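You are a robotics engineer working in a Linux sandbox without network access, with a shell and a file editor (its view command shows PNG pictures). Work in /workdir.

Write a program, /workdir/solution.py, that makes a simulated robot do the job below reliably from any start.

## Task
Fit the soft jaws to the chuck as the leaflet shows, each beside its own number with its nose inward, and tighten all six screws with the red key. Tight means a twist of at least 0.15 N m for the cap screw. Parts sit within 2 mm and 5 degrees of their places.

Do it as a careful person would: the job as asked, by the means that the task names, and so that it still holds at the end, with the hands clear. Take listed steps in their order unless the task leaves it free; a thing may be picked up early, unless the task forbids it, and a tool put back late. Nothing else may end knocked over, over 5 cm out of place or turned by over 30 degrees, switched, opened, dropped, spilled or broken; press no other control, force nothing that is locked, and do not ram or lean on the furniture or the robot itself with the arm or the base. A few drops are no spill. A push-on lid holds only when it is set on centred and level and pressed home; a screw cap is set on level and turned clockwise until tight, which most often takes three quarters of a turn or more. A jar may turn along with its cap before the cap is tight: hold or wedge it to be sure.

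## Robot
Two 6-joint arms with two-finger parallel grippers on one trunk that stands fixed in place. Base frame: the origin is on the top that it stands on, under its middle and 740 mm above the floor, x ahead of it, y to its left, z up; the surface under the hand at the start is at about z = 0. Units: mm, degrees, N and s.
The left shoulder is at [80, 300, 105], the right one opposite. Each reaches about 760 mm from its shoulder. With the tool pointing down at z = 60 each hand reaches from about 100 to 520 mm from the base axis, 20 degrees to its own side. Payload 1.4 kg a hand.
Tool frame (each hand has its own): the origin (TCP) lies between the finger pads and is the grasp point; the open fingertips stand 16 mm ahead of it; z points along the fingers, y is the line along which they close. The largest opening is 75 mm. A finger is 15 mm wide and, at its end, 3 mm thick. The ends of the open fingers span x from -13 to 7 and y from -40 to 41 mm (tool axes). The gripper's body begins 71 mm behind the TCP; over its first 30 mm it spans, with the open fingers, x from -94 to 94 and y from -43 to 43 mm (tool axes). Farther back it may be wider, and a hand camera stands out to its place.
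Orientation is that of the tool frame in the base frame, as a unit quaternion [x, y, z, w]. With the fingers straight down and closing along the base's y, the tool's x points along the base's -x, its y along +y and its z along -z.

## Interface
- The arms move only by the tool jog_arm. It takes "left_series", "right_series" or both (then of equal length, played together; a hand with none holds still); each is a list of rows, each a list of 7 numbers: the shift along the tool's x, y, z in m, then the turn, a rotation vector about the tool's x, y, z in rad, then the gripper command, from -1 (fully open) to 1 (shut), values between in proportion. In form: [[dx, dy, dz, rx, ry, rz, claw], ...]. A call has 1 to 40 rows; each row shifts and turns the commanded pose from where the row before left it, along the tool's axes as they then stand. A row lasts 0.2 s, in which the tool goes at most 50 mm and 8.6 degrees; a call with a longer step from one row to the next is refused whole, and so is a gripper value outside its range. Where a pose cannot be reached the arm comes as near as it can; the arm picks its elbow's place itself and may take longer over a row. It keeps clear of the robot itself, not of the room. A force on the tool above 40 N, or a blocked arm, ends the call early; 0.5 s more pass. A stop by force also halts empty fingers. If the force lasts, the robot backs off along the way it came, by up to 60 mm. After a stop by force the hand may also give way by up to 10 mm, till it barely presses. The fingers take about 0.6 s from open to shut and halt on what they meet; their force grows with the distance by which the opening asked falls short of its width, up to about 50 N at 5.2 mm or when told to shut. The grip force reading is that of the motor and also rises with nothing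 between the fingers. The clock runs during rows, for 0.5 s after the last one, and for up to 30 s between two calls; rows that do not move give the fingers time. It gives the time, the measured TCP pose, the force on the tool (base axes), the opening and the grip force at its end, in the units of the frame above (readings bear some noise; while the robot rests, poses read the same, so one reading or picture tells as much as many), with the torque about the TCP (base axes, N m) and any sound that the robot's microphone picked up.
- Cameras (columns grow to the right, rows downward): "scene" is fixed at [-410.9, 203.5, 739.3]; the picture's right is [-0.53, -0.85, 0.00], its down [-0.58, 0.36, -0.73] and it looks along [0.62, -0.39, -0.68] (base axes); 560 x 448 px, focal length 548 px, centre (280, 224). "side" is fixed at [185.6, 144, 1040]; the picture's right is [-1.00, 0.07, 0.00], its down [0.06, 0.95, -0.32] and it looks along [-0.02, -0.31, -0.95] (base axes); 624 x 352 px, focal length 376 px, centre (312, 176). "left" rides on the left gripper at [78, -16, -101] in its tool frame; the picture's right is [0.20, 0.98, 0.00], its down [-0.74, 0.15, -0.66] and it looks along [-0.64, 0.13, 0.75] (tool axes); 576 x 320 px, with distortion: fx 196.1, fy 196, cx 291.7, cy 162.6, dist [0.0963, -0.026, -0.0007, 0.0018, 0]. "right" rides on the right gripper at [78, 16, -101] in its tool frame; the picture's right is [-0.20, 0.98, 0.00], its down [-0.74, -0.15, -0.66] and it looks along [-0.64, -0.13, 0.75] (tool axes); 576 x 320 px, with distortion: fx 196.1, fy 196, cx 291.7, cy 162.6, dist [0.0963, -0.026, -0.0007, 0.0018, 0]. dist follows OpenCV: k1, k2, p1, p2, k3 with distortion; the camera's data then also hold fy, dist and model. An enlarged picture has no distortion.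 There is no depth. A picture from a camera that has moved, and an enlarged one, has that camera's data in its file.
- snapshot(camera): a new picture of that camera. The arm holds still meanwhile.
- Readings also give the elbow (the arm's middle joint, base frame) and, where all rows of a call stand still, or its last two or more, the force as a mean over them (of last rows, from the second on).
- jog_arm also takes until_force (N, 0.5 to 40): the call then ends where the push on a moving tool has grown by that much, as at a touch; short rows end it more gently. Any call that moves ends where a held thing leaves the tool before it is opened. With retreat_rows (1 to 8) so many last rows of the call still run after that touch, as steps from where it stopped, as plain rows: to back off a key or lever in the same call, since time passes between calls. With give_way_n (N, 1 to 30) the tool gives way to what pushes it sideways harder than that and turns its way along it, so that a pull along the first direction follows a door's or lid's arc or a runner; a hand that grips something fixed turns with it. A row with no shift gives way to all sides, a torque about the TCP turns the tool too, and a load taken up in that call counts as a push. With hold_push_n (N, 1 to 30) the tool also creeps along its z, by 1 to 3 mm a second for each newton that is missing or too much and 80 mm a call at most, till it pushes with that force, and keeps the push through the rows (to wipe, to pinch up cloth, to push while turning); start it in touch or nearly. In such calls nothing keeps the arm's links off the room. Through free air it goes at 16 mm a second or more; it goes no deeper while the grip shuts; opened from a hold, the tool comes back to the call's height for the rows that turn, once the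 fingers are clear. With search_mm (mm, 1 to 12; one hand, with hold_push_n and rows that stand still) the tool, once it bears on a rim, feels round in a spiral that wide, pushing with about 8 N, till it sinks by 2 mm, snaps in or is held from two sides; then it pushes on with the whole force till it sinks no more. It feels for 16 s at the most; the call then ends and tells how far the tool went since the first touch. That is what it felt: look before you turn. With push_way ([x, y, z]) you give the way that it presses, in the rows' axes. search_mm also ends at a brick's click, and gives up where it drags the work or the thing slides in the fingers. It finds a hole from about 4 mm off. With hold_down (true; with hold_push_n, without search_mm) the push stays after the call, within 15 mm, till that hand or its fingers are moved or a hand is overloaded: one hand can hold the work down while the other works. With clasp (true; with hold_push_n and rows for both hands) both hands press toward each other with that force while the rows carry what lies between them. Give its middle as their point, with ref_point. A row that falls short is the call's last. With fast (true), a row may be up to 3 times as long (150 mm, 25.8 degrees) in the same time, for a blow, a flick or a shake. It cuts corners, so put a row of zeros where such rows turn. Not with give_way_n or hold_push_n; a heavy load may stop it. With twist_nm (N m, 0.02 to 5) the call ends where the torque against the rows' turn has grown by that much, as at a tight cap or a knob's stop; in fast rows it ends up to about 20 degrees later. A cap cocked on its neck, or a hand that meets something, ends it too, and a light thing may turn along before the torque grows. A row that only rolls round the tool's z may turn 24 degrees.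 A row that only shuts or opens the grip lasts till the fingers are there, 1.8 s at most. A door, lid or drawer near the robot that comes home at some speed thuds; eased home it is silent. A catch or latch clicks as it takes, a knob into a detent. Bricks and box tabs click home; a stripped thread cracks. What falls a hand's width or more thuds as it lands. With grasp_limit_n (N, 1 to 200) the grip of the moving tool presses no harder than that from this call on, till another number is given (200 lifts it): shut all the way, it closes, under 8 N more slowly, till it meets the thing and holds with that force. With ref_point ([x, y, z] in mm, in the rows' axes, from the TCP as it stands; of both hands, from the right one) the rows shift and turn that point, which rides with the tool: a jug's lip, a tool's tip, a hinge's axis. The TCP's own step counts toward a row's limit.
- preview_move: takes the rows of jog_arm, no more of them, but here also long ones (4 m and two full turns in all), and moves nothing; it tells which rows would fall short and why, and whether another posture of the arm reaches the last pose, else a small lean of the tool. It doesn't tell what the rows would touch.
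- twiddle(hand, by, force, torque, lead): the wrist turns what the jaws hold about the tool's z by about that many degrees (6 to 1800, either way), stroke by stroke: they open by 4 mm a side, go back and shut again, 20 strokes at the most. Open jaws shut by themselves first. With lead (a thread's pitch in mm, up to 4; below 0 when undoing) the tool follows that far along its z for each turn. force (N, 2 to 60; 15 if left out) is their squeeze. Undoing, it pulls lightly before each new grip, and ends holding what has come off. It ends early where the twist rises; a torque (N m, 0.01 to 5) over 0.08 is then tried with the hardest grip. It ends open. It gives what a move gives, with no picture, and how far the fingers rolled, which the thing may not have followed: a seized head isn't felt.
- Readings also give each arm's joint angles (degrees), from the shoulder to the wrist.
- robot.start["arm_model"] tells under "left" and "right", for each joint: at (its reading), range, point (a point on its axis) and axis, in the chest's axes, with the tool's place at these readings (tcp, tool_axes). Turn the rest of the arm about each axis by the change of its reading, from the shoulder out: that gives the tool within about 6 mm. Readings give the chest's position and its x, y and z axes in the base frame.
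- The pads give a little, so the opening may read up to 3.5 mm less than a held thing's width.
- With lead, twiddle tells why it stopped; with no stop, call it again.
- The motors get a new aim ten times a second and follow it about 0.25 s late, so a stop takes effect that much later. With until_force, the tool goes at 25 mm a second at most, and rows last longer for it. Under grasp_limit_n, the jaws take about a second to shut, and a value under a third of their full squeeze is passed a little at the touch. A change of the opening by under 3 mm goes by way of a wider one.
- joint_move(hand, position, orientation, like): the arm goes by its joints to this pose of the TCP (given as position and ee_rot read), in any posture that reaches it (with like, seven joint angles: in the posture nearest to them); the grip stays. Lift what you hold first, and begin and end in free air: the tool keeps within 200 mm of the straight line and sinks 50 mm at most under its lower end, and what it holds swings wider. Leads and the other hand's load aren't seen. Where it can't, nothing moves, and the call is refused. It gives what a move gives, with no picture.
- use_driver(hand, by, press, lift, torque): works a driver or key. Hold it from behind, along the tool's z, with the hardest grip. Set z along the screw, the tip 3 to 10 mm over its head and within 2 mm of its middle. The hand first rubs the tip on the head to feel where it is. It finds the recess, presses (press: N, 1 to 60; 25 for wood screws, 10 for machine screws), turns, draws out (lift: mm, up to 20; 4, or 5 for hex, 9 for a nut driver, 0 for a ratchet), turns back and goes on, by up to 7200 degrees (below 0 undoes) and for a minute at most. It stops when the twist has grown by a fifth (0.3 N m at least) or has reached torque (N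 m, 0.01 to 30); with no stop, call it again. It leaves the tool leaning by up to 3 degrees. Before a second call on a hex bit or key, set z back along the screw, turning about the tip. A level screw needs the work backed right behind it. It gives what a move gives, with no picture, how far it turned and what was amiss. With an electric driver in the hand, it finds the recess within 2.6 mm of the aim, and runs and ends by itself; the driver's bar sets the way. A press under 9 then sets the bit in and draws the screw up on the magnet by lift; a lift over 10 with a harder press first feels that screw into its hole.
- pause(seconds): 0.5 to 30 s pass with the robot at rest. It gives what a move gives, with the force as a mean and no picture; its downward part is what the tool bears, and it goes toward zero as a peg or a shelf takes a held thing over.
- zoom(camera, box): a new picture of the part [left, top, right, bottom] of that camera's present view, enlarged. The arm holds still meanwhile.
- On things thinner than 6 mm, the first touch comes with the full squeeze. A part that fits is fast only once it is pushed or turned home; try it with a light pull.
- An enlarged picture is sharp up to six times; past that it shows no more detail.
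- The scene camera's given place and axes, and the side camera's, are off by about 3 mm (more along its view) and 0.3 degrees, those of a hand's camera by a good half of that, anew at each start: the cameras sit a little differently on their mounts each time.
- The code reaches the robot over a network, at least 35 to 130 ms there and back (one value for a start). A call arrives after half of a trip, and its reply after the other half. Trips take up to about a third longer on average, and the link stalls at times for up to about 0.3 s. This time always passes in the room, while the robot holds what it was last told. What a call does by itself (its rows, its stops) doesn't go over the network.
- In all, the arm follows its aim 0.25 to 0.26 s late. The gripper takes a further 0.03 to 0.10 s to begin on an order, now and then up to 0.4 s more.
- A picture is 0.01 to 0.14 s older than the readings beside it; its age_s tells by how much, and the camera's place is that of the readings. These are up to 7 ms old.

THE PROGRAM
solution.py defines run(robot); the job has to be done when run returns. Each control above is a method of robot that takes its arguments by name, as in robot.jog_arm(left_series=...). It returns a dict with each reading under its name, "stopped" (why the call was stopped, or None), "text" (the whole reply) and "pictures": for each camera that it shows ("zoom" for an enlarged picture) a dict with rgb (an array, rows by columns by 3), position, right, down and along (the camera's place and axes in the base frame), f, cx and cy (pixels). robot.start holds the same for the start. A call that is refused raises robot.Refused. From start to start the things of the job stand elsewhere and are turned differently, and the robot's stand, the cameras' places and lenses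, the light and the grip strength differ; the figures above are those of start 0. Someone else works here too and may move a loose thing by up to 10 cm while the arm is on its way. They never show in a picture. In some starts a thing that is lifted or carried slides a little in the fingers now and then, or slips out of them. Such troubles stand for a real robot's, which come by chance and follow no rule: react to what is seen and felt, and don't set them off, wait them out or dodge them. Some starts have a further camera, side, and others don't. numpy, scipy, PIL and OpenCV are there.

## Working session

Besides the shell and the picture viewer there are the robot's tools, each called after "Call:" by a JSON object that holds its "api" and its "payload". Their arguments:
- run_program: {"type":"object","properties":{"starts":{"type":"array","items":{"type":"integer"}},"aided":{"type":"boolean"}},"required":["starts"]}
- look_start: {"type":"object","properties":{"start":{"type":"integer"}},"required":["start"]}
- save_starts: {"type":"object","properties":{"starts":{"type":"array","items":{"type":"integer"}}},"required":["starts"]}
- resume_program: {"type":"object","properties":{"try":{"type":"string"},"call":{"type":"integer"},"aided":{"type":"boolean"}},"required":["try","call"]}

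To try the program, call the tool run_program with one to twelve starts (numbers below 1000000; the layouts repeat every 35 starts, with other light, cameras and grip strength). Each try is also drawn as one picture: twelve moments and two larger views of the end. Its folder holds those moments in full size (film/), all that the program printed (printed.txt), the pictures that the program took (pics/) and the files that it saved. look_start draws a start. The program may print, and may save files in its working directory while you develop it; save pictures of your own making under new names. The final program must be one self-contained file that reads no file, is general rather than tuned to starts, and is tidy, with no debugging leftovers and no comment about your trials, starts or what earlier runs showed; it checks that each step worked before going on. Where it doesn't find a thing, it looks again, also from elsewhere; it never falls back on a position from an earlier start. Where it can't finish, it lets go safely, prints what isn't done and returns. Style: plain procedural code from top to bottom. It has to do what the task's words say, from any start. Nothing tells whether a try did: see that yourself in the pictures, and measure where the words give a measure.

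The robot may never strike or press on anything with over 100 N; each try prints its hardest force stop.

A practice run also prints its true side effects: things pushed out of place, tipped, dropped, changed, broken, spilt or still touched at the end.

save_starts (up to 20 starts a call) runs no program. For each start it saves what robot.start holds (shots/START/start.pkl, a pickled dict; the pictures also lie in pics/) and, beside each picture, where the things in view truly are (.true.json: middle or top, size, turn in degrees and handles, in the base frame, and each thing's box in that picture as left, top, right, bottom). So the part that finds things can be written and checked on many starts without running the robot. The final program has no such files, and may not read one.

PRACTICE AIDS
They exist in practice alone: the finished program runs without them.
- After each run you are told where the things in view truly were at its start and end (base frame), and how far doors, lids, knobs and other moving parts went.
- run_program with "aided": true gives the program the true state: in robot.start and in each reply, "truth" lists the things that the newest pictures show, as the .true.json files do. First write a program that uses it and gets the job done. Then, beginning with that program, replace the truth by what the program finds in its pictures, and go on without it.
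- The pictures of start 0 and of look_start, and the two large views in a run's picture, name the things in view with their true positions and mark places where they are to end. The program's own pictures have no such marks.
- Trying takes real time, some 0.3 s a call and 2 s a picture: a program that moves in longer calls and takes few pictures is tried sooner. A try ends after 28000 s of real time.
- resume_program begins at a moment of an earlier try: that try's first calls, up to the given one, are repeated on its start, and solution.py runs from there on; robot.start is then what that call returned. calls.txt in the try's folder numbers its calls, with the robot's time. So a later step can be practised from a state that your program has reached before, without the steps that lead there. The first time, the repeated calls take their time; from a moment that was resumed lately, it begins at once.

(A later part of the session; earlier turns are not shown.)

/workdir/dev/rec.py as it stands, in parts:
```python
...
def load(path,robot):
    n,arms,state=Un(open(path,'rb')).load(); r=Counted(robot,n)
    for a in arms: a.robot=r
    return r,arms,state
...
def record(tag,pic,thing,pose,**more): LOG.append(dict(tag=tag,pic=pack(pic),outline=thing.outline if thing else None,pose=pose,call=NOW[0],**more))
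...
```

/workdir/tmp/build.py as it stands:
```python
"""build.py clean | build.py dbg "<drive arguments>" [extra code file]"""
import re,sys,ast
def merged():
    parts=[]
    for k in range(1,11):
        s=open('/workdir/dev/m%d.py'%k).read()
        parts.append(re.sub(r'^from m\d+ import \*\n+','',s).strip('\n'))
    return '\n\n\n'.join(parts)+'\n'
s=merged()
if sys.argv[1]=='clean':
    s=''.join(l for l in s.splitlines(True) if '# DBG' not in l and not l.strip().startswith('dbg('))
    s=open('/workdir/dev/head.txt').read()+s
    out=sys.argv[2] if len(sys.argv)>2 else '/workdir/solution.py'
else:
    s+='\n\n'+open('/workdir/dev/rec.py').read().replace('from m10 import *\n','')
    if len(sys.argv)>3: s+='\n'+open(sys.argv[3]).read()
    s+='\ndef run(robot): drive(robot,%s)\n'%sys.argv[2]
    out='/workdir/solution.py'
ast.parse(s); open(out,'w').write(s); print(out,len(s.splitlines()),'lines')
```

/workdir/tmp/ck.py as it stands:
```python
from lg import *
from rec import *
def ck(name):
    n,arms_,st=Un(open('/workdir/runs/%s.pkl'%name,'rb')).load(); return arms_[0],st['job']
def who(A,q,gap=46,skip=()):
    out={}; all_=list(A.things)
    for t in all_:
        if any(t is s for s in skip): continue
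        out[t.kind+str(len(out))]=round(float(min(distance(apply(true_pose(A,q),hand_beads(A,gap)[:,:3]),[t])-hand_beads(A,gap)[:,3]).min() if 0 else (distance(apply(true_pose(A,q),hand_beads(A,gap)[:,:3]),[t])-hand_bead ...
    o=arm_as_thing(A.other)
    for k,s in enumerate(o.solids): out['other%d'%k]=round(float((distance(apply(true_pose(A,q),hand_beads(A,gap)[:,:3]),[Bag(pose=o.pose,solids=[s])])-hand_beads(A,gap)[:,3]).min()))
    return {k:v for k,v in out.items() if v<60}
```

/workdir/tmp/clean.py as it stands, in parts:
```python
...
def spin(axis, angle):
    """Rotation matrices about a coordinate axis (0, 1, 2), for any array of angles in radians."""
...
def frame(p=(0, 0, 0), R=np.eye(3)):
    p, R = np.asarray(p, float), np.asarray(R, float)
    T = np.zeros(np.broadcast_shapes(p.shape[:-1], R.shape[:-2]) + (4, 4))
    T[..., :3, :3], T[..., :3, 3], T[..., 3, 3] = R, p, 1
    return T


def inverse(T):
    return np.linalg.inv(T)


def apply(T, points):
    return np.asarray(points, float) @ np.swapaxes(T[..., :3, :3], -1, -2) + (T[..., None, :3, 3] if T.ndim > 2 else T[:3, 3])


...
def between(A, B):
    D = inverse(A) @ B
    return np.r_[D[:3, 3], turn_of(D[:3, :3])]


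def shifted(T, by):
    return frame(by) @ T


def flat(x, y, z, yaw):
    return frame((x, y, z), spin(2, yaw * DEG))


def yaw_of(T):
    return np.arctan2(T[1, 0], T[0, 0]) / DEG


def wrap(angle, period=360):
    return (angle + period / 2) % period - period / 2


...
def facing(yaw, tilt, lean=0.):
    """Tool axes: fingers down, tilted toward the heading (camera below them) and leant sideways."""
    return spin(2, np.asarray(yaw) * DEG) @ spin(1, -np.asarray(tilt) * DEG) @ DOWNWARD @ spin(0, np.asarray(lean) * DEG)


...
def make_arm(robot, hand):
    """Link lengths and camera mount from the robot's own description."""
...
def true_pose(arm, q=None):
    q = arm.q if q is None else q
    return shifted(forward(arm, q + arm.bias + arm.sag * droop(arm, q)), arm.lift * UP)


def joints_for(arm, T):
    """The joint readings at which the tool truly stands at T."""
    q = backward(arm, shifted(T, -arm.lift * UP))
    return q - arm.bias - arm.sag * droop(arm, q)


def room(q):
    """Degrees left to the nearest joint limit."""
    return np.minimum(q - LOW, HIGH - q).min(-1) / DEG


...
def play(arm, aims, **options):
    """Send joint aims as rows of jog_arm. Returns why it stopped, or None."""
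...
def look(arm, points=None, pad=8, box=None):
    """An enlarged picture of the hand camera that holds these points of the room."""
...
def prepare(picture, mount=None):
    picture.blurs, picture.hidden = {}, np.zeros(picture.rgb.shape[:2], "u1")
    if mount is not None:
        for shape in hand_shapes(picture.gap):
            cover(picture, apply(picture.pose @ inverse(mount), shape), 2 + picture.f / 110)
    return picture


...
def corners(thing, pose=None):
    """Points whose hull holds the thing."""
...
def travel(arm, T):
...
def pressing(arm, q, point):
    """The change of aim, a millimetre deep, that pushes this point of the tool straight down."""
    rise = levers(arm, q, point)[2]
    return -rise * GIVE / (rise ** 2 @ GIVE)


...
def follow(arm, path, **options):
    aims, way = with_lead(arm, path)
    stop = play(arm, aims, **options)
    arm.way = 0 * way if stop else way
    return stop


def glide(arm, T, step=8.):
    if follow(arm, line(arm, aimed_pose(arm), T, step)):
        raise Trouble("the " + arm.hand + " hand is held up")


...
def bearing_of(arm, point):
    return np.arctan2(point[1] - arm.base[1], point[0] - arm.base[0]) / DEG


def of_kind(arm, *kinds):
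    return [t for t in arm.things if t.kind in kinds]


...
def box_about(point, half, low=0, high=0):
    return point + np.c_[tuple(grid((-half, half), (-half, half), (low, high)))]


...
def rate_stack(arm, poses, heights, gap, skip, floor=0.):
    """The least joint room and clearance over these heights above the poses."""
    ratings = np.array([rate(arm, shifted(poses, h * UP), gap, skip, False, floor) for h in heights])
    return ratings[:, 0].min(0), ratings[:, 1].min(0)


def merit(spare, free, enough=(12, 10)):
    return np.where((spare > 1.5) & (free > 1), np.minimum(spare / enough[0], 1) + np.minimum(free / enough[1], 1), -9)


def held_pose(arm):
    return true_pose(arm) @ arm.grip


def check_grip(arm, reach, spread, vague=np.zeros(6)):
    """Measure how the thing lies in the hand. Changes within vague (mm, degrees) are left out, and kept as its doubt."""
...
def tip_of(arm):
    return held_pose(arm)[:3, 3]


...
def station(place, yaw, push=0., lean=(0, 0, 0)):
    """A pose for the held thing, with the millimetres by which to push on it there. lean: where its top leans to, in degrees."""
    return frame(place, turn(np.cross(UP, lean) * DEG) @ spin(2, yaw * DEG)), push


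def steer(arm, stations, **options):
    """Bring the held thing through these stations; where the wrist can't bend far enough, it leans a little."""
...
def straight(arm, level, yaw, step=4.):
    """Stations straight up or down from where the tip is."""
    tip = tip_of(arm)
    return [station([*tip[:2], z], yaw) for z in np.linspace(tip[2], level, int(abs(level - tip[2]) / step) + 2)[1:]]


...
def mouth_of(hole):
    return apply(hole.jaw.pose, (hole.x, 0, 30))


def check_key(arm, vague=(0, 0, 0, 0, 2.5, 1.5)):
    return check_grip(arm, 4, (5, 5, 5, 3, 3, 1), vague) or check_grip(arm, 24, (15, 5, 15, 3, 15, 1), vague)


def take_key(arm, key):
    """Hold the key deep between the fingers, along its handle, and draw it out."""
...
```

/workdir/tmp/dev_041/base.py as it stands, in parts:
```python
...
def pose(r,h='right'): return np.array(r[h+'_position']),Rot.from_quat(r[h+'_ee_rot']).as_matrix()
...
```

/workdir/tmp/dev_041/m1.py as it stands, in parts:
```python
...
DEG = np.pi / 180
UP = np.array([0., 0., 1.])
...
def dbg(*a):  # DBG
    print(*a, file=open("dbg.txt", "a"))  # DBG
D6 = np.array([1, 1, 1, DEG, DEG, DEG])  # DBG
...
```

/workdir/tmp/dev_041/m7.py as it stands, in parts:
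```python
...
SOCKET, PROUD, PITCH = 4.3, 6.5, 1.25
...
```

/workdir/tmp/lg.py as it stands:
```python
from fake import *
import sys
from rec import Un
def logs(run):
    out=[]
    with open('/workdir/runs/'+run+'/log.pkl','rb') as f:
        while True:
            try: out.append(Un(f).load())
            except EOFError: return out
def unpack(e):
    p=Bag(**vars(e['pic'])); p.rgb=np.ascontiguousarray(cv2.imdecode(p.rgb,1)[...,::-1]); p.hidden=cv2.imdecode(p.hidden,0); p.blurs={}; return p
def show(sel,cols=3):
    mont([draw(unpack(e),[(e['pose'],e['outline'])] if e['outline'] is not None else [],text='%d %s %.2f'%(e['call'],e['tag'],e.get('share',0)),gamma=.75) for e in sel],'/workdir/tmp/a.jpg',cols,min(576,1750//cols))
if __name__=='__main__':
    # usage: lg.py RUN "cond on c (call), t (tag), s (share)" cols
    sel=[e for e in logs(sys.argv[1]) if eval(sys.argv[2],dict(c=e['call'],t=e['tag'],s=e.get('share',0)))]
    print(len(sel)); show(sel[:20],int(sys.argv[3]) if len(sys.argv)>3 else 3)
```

```bash
cd /workdir/tmp; cat > k7.py <<'E'
from ck import *
import json,glob
A,job=ck('042_start106/s15'); A.bias*=0; A.sag*=0; A.lift=0
tilts=(15,20,25,30,35,40,45,50,55)
def hold(tilt):
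    R=facing(0,tilt); return frame([-12,0,99]-R@[0,0,-6],R)
print('stroke by radius'); 
for r in range(120,500,20):
    out=[]
    for t in tilts:
        ok=room(joints_for(A,frame(np.r_[A.base+[r,0],98],spin(2,np.arange(-179,180)*DEG))@hold(t)))>0
        best=c=0
        for o in ok: c=c+1 if o else 0; best=max(best,c)
        out.append(best)
    print(r,out)
for s in range(35):
    d=pickle.load(open(f'/workdir/shots/{s}/start.pkl','rb')); B=make_arm(Bag(start=d),'right')
    keys=[t for f in glob.glob(f'/workdir/shots/{s}/pics/*.true.json') for t in json.load(open(f))['things'] if 'key' in t['name']]
    if not keys: print(s,'no key'); continue
    k=keys[0]; p=np.array([*k['centre'][:2],10.]); b=bearing_of(B,p); y=b+wrap(k['yaw']-b,180)
    out=[]
    for t in tilts:
        T=np.array([flat(*p+h*UP,y)@hold(t) for h in (0,25,55)]); q=joints_for(B,T)
        out.append(int(room(q).min()) if np.abs(true_pose(B,q)-T).max()<1 else -99)
    print(s,'r %.0f rel yaw %.0f'%(np.linalg.norm(p[:2]-B.base),y-b),out)
E
python k7.py
```

```text
stroke by radius
120 [0, 25, 50, 55, 53, 45, 35, 21, 3]
140 [33, 67, 77, 79, 75, 71, 63, 53, 39]
160 [73, 91, 95, 97, 95, 91, 85, 77, 69]
180 [97, 107, 111, 111, 109, 105, 101, 95, 89]
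200 [113, 121, 123, 123, 121, 117, 113, 109, 105]
220 [123, 129, 131, 131, 129, 127, 123, 119, 115]
240 [129, 135, 137, 137, 135, 133, 131, 127, 125]
260 [133, 139, 141, 141, 141, 139, 137, 133, 131]
280 [135, 141, 143, 143, 143, 141, 139, 137, 135]
300 [133, 141, 143, 145, 145, 143, 143, 141, 139]
320 [127, 137, 143, 145, 145, 145, 143, 143, 141]
340 [121, 133, 139, 143, 145, 145, 145, 143, 143]
360 [109, 127, 135, 139, 143, 143, 145, 143, 143]
380 [93, 118, 129, 135, 139, 141, 143, 143, 143]
400 [69, 107, 121, 131, 135, 139, 141, 143, 143]
420 [15, 91, 113, 123, 131, 135, 139, 141, 141]
440 [0, 67, 99, 115, 125, 131, 135, 137, 139]
460 [0, 13, 83, 105, 117, 125, 131, 135, 137]
480 [0, 0, 53, 89, 107, 117, 125, 129, 133]
0 r 524 rel yaw -38 [-99, -99, -99, -99, 14, 26, 36, 45, 43]
1 r 595 rel yaw -38 [-99, -99, -99, -99, -99, -99, -99, -1, 20]
2 r 595 rel yaw -38 [-99, -99, -99, -99, -99, -99, -99, -1, 20]
3 no key
4 r 595 rel yaw -38 [-99, -99, -99, -99, -99, -99, -99, -1, 20]
5 no key
6 r 564 rel yaw -34 [-99, -99, -99, -99, -99, -10, 18, 31, 41]
7 no key
8 no key
9 r 595 rel yaw -38 [-99, -99, -99, -99, -99, -99, -99, -1, 20]
10 r 634 rel yaw -36 [-99, -99, -99, -99, -99, -99, -99, -99, -99]
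11 r 485 rel yaw -41 [-99, -99, 4, 14, 22, 30, 37, 43, 39]
12 r 564 rel yaw -34 [-99, -99, -99, -99, -99, -10, 18, 31, 41]
13 r 595 rel yaw -38 [-99, -99, -99, -99, -99, -99, -99, -1, 20]
14 r 595 rel yaw -38 [-99, -99, -99, -99, -99, -99, -99, -1, 20]
15 r 595 rel yaw -38 [-99, -99, -99, -99, -99, -99, -99, -1, 20]
16 r 595 rel yaw -38 [-99, -99, -99, -99, -99, -99, -99, -1, 20]
17 no key
18 r 634 rel yaw -36 [-99, -99, -99, -99, -99, -99, -99, -99, -99]
19 r 556 rel yaw -42 [-99, -99, -99, -99, -99, -99, 14, 27, 37]
20 r 634 rel yaw -36 [-99, -99, -99, -99, -99, -99, -99, -99, -99]
21 r 484 rel yaw -30 [-99, -1, 11, 21, 30, 38, 46, 52, 49]
22 r 675 rel yaw -33 [-99, -99, -99, -99, -99, -99, -99, -99, -99]
23 r 564 rel yaw -34 [-99, -99, -99, -99, -99, -10, 19, 31, 41]
24 r 595 rel yaw -38 [-99, -99, -99, -99, -99, -99, -99, -1, 20]
25 r 524 rel yaw -38 [-99, -99, -99, -99, 14, 26, 36, 45, 43]
26 r 520 rel yaw -45 [-99, -99, -99, -99, 6, 19, 28, 37, 37]
27 no key
28 no key
29 r 675 rel yaw -33 [-99, -99, -99, -99, -99, -99, -99, -99, -99]
30 r 595 rel yaw -38 [-99, -99, -99, -99, -99, -99, -99, -1, 20]
31 r 595 rel yaw -38 [-99, -99, -99, -99, -99, -99, -99, -1, 20]
32 r 595 rel yaw -38 [-99, -99, -99, -99, -99, -99, -99, 0, 20]
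33 r 524 rel yaw -38 [-99, -99, -99, -99, 14, 26, 36, 45, 43]
34 no key
```

```bash
cd /workdir/tmp; cp -r ../dev dev_042; cat > e6.py <<'E'
def key_hold(tilt):
    R = facing(0 * tilt, tilt)
    return frame([-12, 0, 99] - R @ [0, 0, -6], R)
def shot(A,tag,pts=None):
    p=prepare(look(A, np.vstack([corners(A.held,held_pose(A)),box_about(tip_of(A),20)]) if pts is None else pts, 8)); record(tag,p,A.held,held_pose(A)); return p
def prep(A,job):
    take_key(A, of_kind(A,'key')[0])
    hole=job.holes[0]
    nose=apply(hole.jaw.pose,(27,0,30)); yaw=bearing_of(A,nose)
    travel(A, flat(*nose + 22 * UP, yaw) @ inverse(A.grip))
    check_key(A); shot(A,'before')
    steer(A, [station(nose + z * UP, yaw, push) for z, push in ((18, 0), (14, 0), (10, 0), (6, 0), (3, 1), (1, 4), (0, 7), (0, 7))])
    tip=tip_of(A); dbg('touch',tip-nose)
    tilt=np.arccos(-A.grip[2,2])/DEG; dbg('tilt',tilt)
    play(A,[A.aim]*3,grasp_limit_n=15); dbg('limit',A.gap,A.reading['right_grip_force'])
    holds=key_hold(np.linspace(tilt,35,8)); off=inverse(A.grip)[:3,3]-holds[0,:3,3]
    for h in [holds[1:]]:
        h=shifted(h,off); path=joints_for(A,flat(*tip,yaw)@h)
        follow(A,[q+6*pressing(A,q,inverse(T)[:3,3]) for q,T in zip(path,h)])
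    play(A,[A.aim]*3,grasp_limit_n=200); dbg('limit',A.gap,A.reading['right_grip_force'])
    A.grip=inverse(h[-1]); A.skew*=0
    shot(A,'pivoted')
    steer(A,straight(A,tip[2]+15,yaw)); shot(A,'up')
    check_grip(A,24,(15,5,15,3,15,1)); check_grip(A,4,(5,5,5,3,3,1)); dbg('tilt',np.arccos(-A.grip[2,2])/DEG, between(inverse(key_hold(35.)),A.grip)/D6)
    for hole in job.holes[:6]:
        head=mouth_of(hole)+PROUD*UP; yaw=bearing_of(A,head)+58
        travel(A, flat(*head + 18 * UP, yaw) @ inverse(A.grip)); shot(A,'h18')
        steer(A,straight(A,head[2]+8,yaw)); shot(A,'h8'); shot(A,'h8z',box_about(tip_of(A),25))
        steer(A,straight(A,head[2]+18,yaw))
E
python build.py dbg "resume='042_start106/s16',steps=0,prep=prep" e6.py
```

```text
/workdir/solution.py 2163 lines
```

Call:
{"api": "resume_program", "payload": {"try": "042_start106", "call": 423}}

```text
start 106: the program ran to its end; ended at 677 s after 56 calls; force stops 0; side effects: ch key is still touched; picture: runs/043_start106/film.png
truly, at the start (base frame, mm): soft jaw middle [199.0, -69.0, 15.0], turned 177.0 degrees; soft jaw middle [184.0, 120.0, 15.0], turned 107.0 degrees; soft jaw middle [295.0, 20.0, 15.0], turned 133.0 degrees; cap screw middle [439.0, -322.0, 16.0], turned -16.0 degrees; cap screw middle [370.0, -396.0, 18.0], turned -167.0 degrees; cap screw middle [433.0, -461.0, 18.0], turned 34.0 degrees; cap screw middle [426.0, -242.0, 18.0], turned -93.0 degrees; cap screw middle [520.0, -286.0, 24.0], turned 45.0 degrees; cap screw middle [646.0, -213.0, 18.0], turned -124.0 degrees; chuck leaflet middle [512.0, 200.0, 133.0], turned -40.0 degrees; t-handle hex key middle [651.0, -368.0, 65.0], turned -45.0 degrees; g clamp middle [233.0, 488.0, 13.0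], turned -60.0 degrees
truly, at the end (base frame, mm): soft jaw middle [383.0, -112.0, 77.0], turned 45.0 degrees; soft jaw middle [305.0, -133.0, 77.0], turned 165.0 degrees; soft jaw middle [362.0, -190.0, 77.0], turned -75.0 degrees; cap screw middle [284.0, -127.0, 81.0], turned -110.0 degrees; cap screw middle [368.0, -211.0, 81.0], turned -150.0 degrees; cap screw middle [380.0, -115.0, 81.0], turned 114.0 degrees; cap screw middle [361.0, -186.0, 81.0], turned -21.0 degrees; cap screw middle [398.0, -97.0, 81.0], turned 93.0 degrees; cap screw middle [309.0, -134.0, 81.0], turned -143.0 degrees; t-handle hex key middle [290.0, -149.0, 163.0], turned 93.0 degrees; g clamp middle [233.0, 488.0, 13.0], turned -60.0 degrees; duct tape middle [-85.0, 820.0, 24.0], turned -45.0 degrees; chuck leaflet middle [512.0, 200.0, 133.0], turned -40.0 degrees
Not done: 0 jaws aren't fitted, 0 screws aren't in and 6 aren't tight.
```

```bash
cd /workdir/tmp; cat ../runs/043_start106/dbg.txt; python lg.py 043_start106 "t in ('before','pivoted','up','h18','h8','h8z') and c<462" 3
```

```text
key hover 0.0 55.0 0.9680851063829787 91 [ 6.44  1.24 -2.39 -0.38  0.23 -0.72] [1.55 0.19 0.3  0.12 0.29 0.18]
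grasp key 17.3 53.1
in hand 0.91 78 [-0.78  0.38 -1.66 -0.69  2.13 -0.  ] gap 17.3
      crept [ 0.    1.59 -1.67]
in hand 0.87 75 [ 1.66 -0.05 -0.13  0.13  0.64  0.77] gap 17.3
touch [-2.17  0.03 -3.09]
tilt 55.217116841579916
limit 17.7 17.9
limit 17.3 53.0
in hand 0.73 52 [ 0.11 -3.88  4.74 -2.37  3.54  1.63] gap 17.3
in hand 0.62 45 [ 2.12 -0.37  3.09 -0.33 -0.74  0.69] gap 17.3
tilt 37.83937371997664 [ 4.24 -3.84  5.7  -2.66  2.81  2.35]
12
```

View /workdir/tmp/a.jpg

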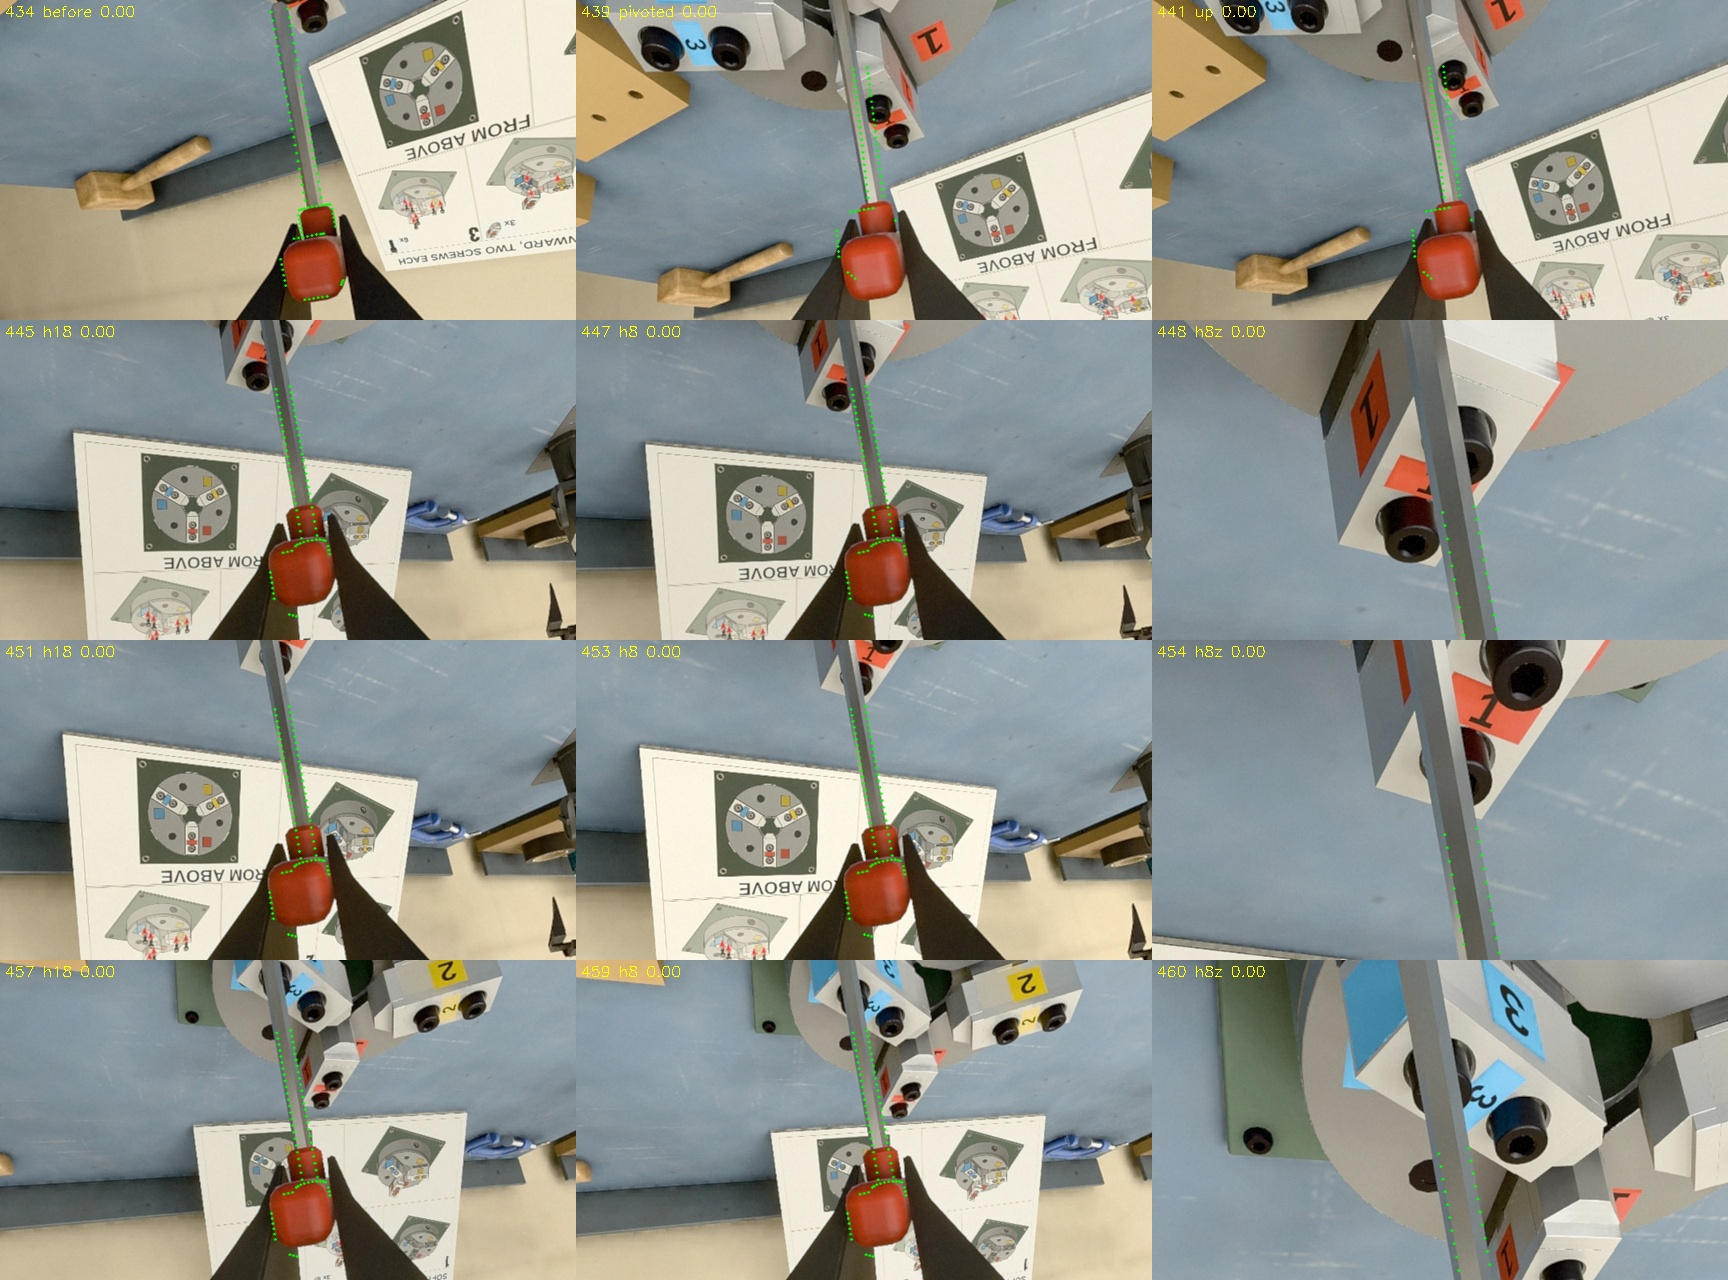

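```bash
cd /workdir/runs; for d in 035* 036* 037* 039* 040* 042*; do echo "## $d"; awk '/^touch/{p=1;s=$0;next} p&&/entry|hold/{gsub(/ +/," ");s=s" |"$0} p&&/stroke|TROUBLE/{gsub(/ +/," ");print s" |" substr($0,1,22);p=0}' $d/dbg.txt | sed 's/False//g;s/entry//g;s/  */ /g' | cut -c1-330; done
```

```text
## 035_start35
## 035_start36
## 035_start46
## 035_start62
## 036_start46
## 037_start46
## 039_start46
## 040_start46
## 042_start106
touch [-4.97 -2.36 -2.98] [0. 0. 0.] | 0 [-1.38 0.19 -4.37] -66 | hold [-1.5 2.5 -0. ] 2.9 | stroke 54 [-1.03 2.33
touch [-3.23 -0.14 -1.88] [ 0.37 -1.73 0. ] | 0 [-5.6 0.18 -5.95] 0 | hold [-6.7 -0.1 -1.3] 6.8 | 1 [-4.28 3.16 -5.82] 0 | hold [-6.1 -0.3 -0.2] 6.1 | 2 [-5.72 -4.09 -0.54] -67 | 3 True [-15.56 -3.56 -10.55] -1 | 4 [-8.3 1.31 -6.32] 0 | 5 [ 3.67 -0.8 -4.05] 0 | hold [-1.8 1.7 0.2] 2.5 | stroke 120 [ 0.81 -3.
## 042_start132
touch [-1.81 0.29 -0.24] [0. 0. 0.] | 0 [ 2.05 -0.8 -3. ] 0 | hold [-1.3 2.4 -0.1] 2.8 | stroke 121 [-0.09 -3.
## 042_start38
## 042_start70
## 042_start78
touch [-0.5 -0.11 -1.7 ] [0. 0. 0.] | 0 [ 0.55 -0.79 1.73] -66 | 1 [-0.57 1.47 1.38] -66 | 2 [ 1.14 -3.15 -3.12] -33 | hold [-1.2 2.5 2. ] 3.4 | stroke 87 [-1.78 -1.2
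touch [-1.3 -0.96 -1.73] [ 1.62 -0.39 0. ] | 0 [ 0.65 -1.88 0.47] -66 | 1 [-0. 1.14 1.87] -66 | 2 [-0.7 -3.78 1.83] -66 | 3 [-7.87 -0.23 -5.81] -1 | hold [-7.3 1.2 -0.4] 7.4 | 4 [ 2.37 0.35 -3.61] 0 | hold [-0.6 0.1 0.8] 1.0 | stroke 120 [ 0.29 -2.
touch [-2.39 0.68 -2.32] [ 1.46 -0.09 0. ] | 0 [-2.59 0.54 -4.15] -33 | hold [-0.5 2.9 0.4] 3.0 | stroke 87 [-1. 4.03 -
touch [-2.31 -0.14 -1.74] [ 0.78 -1.42 0. ] | 0 [ 0.54 -1.46 1.58] -66 | 1 [0.18 0.77 1.23] -66 | 2 [ 1.23 -2.38 -1.62] -66 | 3 True [ 1.91 -4.77 1.11] -66 | 4 [-6.5 0.96 -6.64] 0 | 5 [ 2.31 -0.16 -4.64] 0 | hold [-1. 1.1 0.5] 1.5 | stroke 120 [-0.34 -1.
touch [-1.98 -1.19 -2.52] [1.73 0.41 0. ] | 0 [ 1.13 0.19 -3.91] 0 | hold [-0.5 0.8 -0.1] 0.9 | stroke 121 [ 0.38 -3.
touch [-2.97 -0.85 -1.56] [1.71 0.94 0. ] | 0 [-0.37 -0.32 -2.9 ] -66 | hold [-0.2 1.8 -0.2] 1.9 | stroke 54 [-1.5 1.05 
## 042_start91
touch [-3.83 -0.5 -2.95] [0. 0. 0.] | 0 [-2.37 -0.15 -4.6 ] -34 | hold [0. 1.6 0.6] 1.7 | stroke 86 [ 0.58 4.45
touch [-5.7 -0.44 -2.88] [-1.7 -1.41 0. ] | 0 [-1.4 -0.79 -4.5 ] 0 | hold [-0.3 0.3 -0. ] 0.5 | stroke 120 [ 0.64 5.1
touch [-2.63 1.11 -1.51] [-2.08 -2.07 0. ] | 0 [-3.54 0.91 -3.97] -1 | hold [-0.3 2.1 0.2] 2.2 | stroke 756 [-0.61 -0.
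touch [-3.51 -0.13 -1.93] [-2.08 -2.07 0. ] | 0 [-4.22 -0.07 -3.07] 0 | hold [-6.3 6.3 -0.2] 8.9 | 1 [-4.02 3.17 -2.84] 0 | hold [-8.7 7.4 -0.6] 11.4 | 2 True [-7.83 3.35 -3.41] 0 | 3 [-3.92 -0.6 -3.31] 0 | hold [-5.9 5.5 0. ] 8.1 | 4 [-4.46 0.87 -3.38] 0 | hold [-5.1 4.1 -0.2] 6.5 | 5 [ 4.43 0.59 -4.2 ] 0 | hold [-0.5 1.3 0.7] awk: fatal: cannot open file `035_start35/dbg.txt' for reading: No such file or directory
awk: fatal: cannot open file `035_start36/dbg.txt' for reading: No such file or directory
awk: fatal: cannot open file `035_start46/dbg.txt' for reading: No such file or directory
awk: fatal: cannot open file `035_start62/dbg.txt' for reading: No such file or directory
awk: fatal: cannot open file `036_start46/dbg.txt' for reading: No such file or directory
```

```bash
cd /workdir/tmp; cat > e6.py <<'E'
def key_hold(tilt):
    R = facing(0 * tilt, tilt)
    return frame([-12, 0, 99] - R @ [0, 0, -6], R)
def shot(A,tag,pts=None):
    p=prepare(look(A, np.vstack([corners(A.held,held_pose(A)),box_about(tip_of(A),20)]) if pts is None else pts, 8)); record(tag,p,A.held,held_pose(A)); return p
def tilt_of(grip):
    return np.arctan2(grip[2, 0], -grip[2, 2]) / DEG
def pivot(arm,tilt,force):
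    now=tilt_of(arm.grip); back=np.sign(now-tilt)
    holds=key_hold(np.linspace(now,tilt,9)); holds=shifted(holds,inverse(arm.grip)[:3,3]-holds[0,:3,3])
    walls=np.array([jaw.pose@flat(-4,s*16.4,6,90*s*back) for jaw in of_kind(arm,'jaw') for s in (-1,1)])
    merits=np.min([merit(*rate_stack(arm,walls@h,(0,45),18,[]),(30,10)) for h in holds[[0,-1]]],0)
    wall=walls[np.argmax(merits)]; dbg('wall',merits,wall[:3,3],yaw_of(wall))
    off=wall@frame((8*back,0,0))
    travel(arm,shifted(off,45*UP)@holds[0]); glide(arm,off@holds[0],6); glide(arm,wall@holds[0],3)
    play(arm,[arm.aim]*3,grasp_limit_n=force); dbg('limit',arm.gap,arm.reading['right_grip_force'])
    follow(arm,joints_for(arm,wall@holds)); dbg('lag',between(wall@holds[-1],true_pose(arm))/D6)
    play(arm,[arm.aim]*3,grasp_limit_n=200); dbg('limit',arm.gap,arm.reading['right_grip_force'])
    arm.grip=inverse(holds[-1]); arm.skew*=0
    shot(arm,'pivoted')
    glide(arm,off@holds[-1],4); glide(arm,shifted(off,45*UP)@holds[-1]); shot(arm,'up')
def prep(A,job):
    take_key(A, of_kind(A,'key')[0])
    pivot(A,35.,10)
    for hole in job.holes[:4]:
        head=mouth_of(hole)+PROUD*UP; yaw=bearing_of(A,head)+58
        travel(A, flat(*head + 18 * UP, yaw) @ inverse(A.grip)); shot(A,'h18')
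        steer(A,straight(A,head[2]+10,yaw)); shot(A,'h8'); shot(A,'h8z',box_about(tip_of(A),25))
        steer(A,straight(A,head[2]+18,yaw))
    pivot(A,55.,10)
E
python build.py dbg "resume='042_start106/s16',steps=0,prep=prep" e6.py
```

```text
/workdir/solution.py 2164 lines
```

Call:
{"api": "resume_program", "payload": {"try": "042_start106", "call": 423}}

```text
start 106: the program ran to its end; ended at 686 s after 52 calls; force stops 0; side effects: ch key is still touched; picture: runs/044_start106/film.png
truly, at the start (base frame, mm): soft jaw middle [199.0, -69.0, 15.0], turned 177.0 degrees; soft jaw middle [184.0, 120.0, 15.0], turned 107.0 degrees; soft jaw middle [295.0, 20.0, 15.0], turned 133.0 degrees; cap screw middle [439.0, -322.0, 16.0], turned -16.0 degrees; cap screw middle [370.0, -396.0, 18.0], turned -167.0 degrees; cap screw middle [433.0, -461.0, 18.0], turned 34.0 degrees; cap screw middle [426.0, -242.0, 18.0], turned -93.0 degrees; cap screw middle [520.0, -286.0, 24.0], turned 45.0 degrees; cap screw middle [646.0, -213.0, 18.0], turned -124.0 degrees; chuck leaflet middle [512.0, 200.0, 133.0], turned -40.0 degrees; t-handle hex key middle [651.0, -368.0, 65.0], turned -45.0 degrees; g clamp middle [233.0, 488.0, 13.0], turned -60.0 degrees
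truly, at the end (base frame, mm): soft jaw middle [383.0, -112.0, 77.0], turned 45.0 degrees; soft jaw middle [305.0, -133.0, 77.0], turned 165.0 degrees; soft jaw middle [362.0, -190.0, 77.0], turned -75.0 degrees; cap screw middle [284.0, -127.0, 81.0], turned -110.0 degrees; cap screw middle [368.0, -211.0, 81.0], turned -150.0 degrees; cap screw middle [380.0, -115.0, 81.0], turned 114.0 degrees; cap screw middle [361.0, -186.0, 81.0], turned -21.0 degrees; cap screw middle [398.0, -97.0, 81.0], turned 93.0 degrees; cap screw middle [309.0, -134.0, 81.0], turned -143.0 degrees; t-handle hex key middle [347.0, -208.0, 169.0], turned 15.0 degrees; g clamp middle [233.0, 488.0, 13.0], turned -60.0 degrees; duct tape middle [-85.0, 820.0, 24.0], turned -45.0 degrees
Not done: 0 jaws aren't fitted, 0 screws aren't in and 6 aren't tight.
```

```bash
cd /workdir/tmp; cat ../runs/044_start106/dbg.txt; python lg.py 044_start106 "t in ('before','pivoted','up','h8','h8z')" 3
```

```text
key hover 0.0 55.0 0.9368421052631579 89 [ 6.65  0.74 -1.9  -0.46  0.06 -0.72] [1.58 0.19 0.32 0.12 0.29 0.18]
grasp key 17.3 52.9
in hand 0.92 79 [-0.22 -0.1  -2.22 -0.26  2.36  0.32] gap 17.3
      crept [-0.    0.35 -2.22]
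wall [ 1.97 -9.   -9.   -9.   -9.    1.6 ] [ 387.36 -196.92   68.  ] 15.095875947702085
limit 17.7 12.7
lag [-9.91  0.02  0.44  0.02 -2.19  0.16]
limit 17.3 53.8
wall [-9.    1.93 -9.   -9.    1.48 -9.  ] [ 355.69 -205.46   68.  ] 15.095875947702085
limit 17.7 13.8
lag [ 8.5  -0.46 -0.96 -0.01  2.2  -0.34]
limit 17.3 52.5
12
```

View /workdir/tmp/a.jpg

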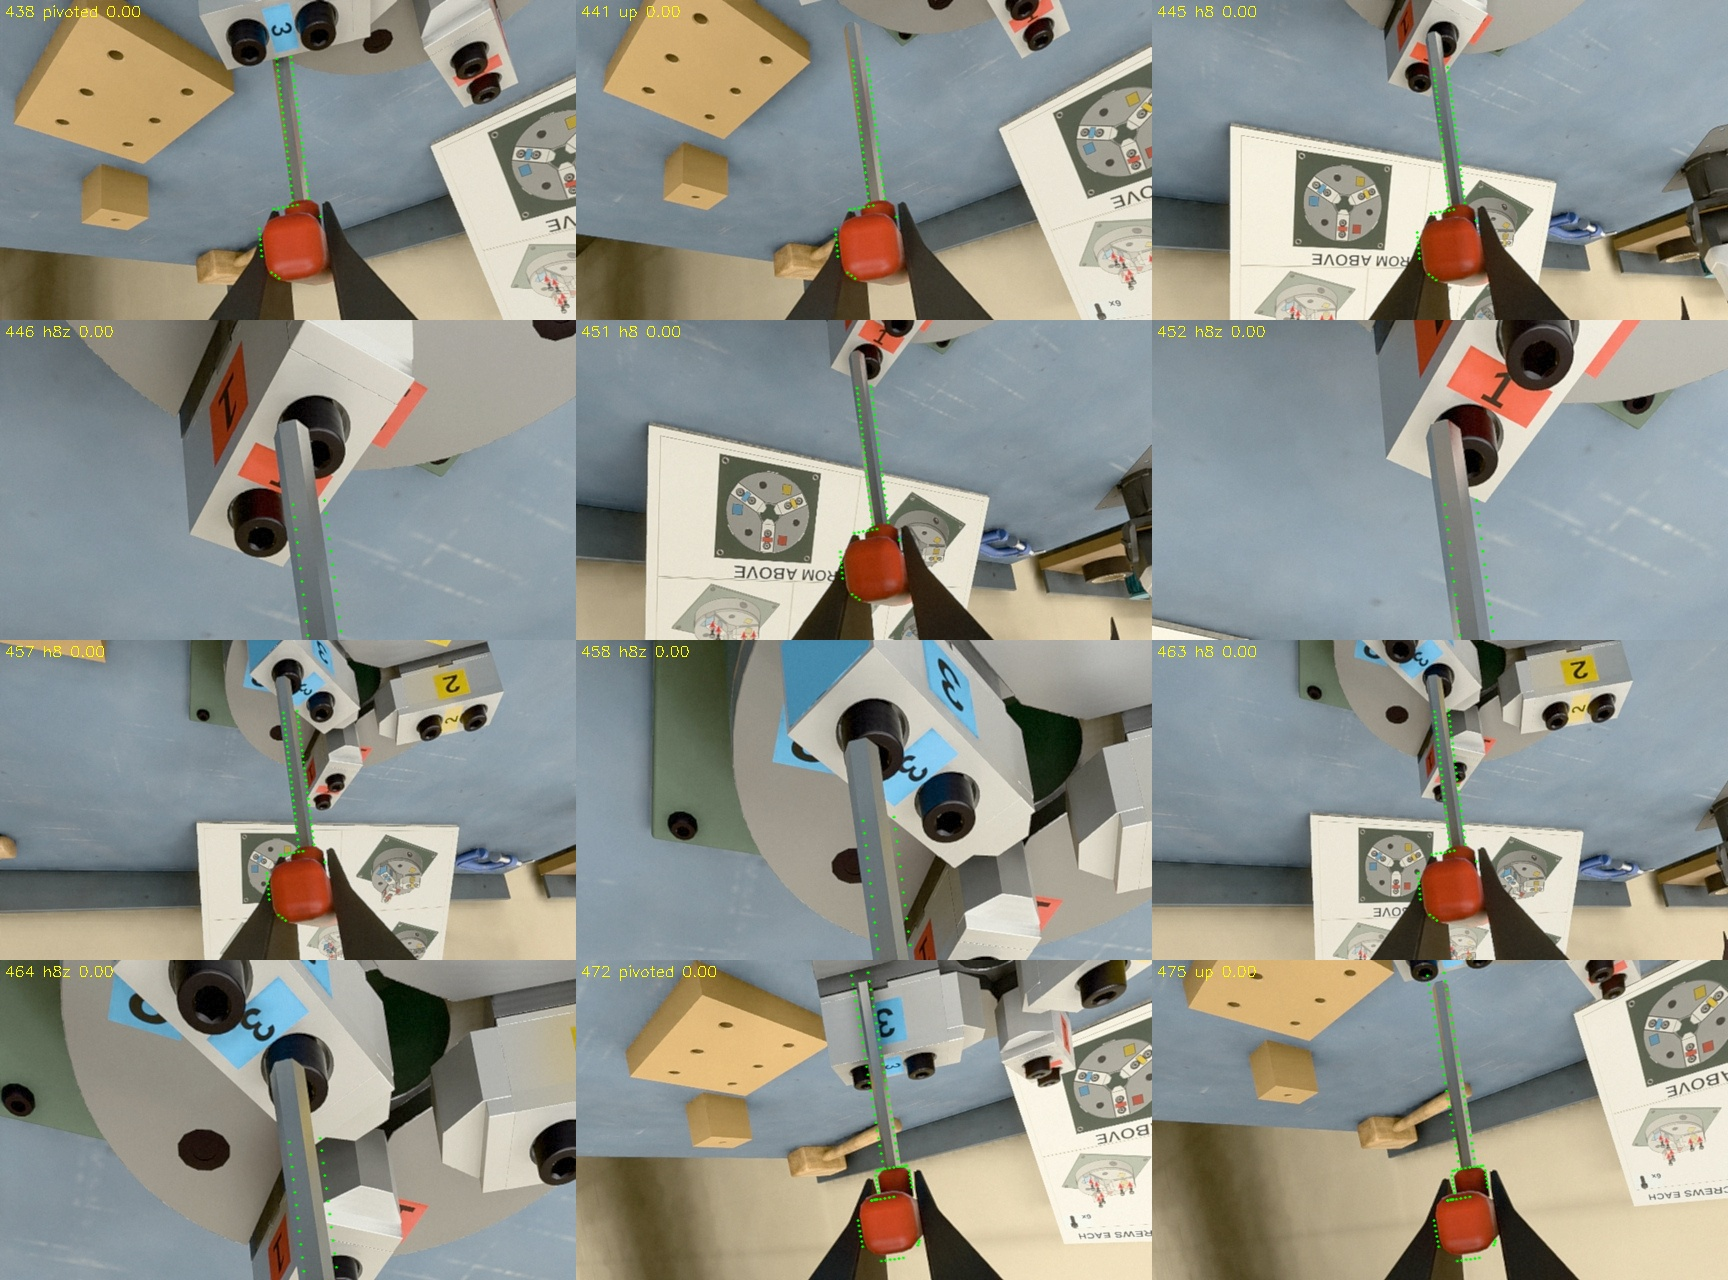

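```bash
cd /workdir/runs/044_start106; grep -A14 -E '^#(434|435|436|437|440|469|470) ' trace.txt | grep -E '^#|right_(ft|mom|finger|grip|pos)' | tr '\n' ' ' | sed 's/#/\n#/g' | cut -c1-300; echo; grep -A18 '^#436' trace.txt | cut -c1-200
```

```text
#434 jog_arm {'right_series': 3} right_position: [375.2, -201.1, 159.4] right_ft_force: [0.4, 0.3, 1.1] right_moment: [-0.02, -0.02, -0.01] right_finger_gap: 17.3 
#435 jog_arm {'right_series': 3, 'grasp_limit_n': 10} right_position: [374.6, -200.9, 158.6] right_ft_force: [0.9, -0.3, 0.0] 
#436 jog_arm {'right_series': 9} right_position: [381.7, -199.9, 165.8] right_ft_force: [2.1, -0.3, -0.2] right_moment: [0.03, -0.12, 0.01] right_finger_gap: 17.7 
#437 jog_arm {'right_series': 3, 'grasp_limit_n': 200} right_position: [382.2, -200.3, 165.9] right_ft_force: [0.3, 0.5, -1.7] 
#440 jog_arm {'right_series': 6} right_position: [381.1, -200.6, 206.0] right_ft_force: [-1.0, 0.1, -3.1] right_moment: [0.01, -0.04, -0.03] right_finger_gap: 17.3 
#469 jog_arm {'right_series': 3, 'grasp_limit_n': 10} right_position: [343.6, -210.7, 162.0] right_ft_force: [-0.1, 0.3, -0.6] 
#470 jog_arm {'right_series': 9} right_position: [339.2, -211.9, 154.6] right_ft_force: [-0.2, -0.8, 1.1] right_moment: [-0.01, 0.09, 0.01] right_finger_gap: 17.9 

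#436 jog_arm {'right_series': 9}
time: 647.4
left_position: [20.0, 526.2, 195.6]
left_ee_rot: [0.761, -0.638, -0.09, -0.077]
left_ft_force: [-0.9, 0.9, 0.8]
left_moment: [0.0, -0.01, 0.0]
left_finger_gap: 75.0
left_grip_force: 0.1
left_joint angles: [-100.1, -9.9, 0.0, 96.5, 79.7, 89.9, -0.1]
left_elbow: [64.0, 275.0, 365.1]
right_position: [381.7, -199.9, 165.8]
right_ee_rot: [-0.139, 0.942, 0.037, 0.304]
right_ft_force: [2.1, -0.3, -0.2]
right_moment: [0.03, -0.12, 0.01]
right_finger_gap: 17.7
right_grip_force: 14.2
right_joint angles: [17.9, -8.6, 0.0, 107.6, 45.2, 91.5, 0.6]
right_elbow: [42.0, -306.0, 366.1]
right joints allow a turn about the tool's z of: [120.0, -120.0]
```

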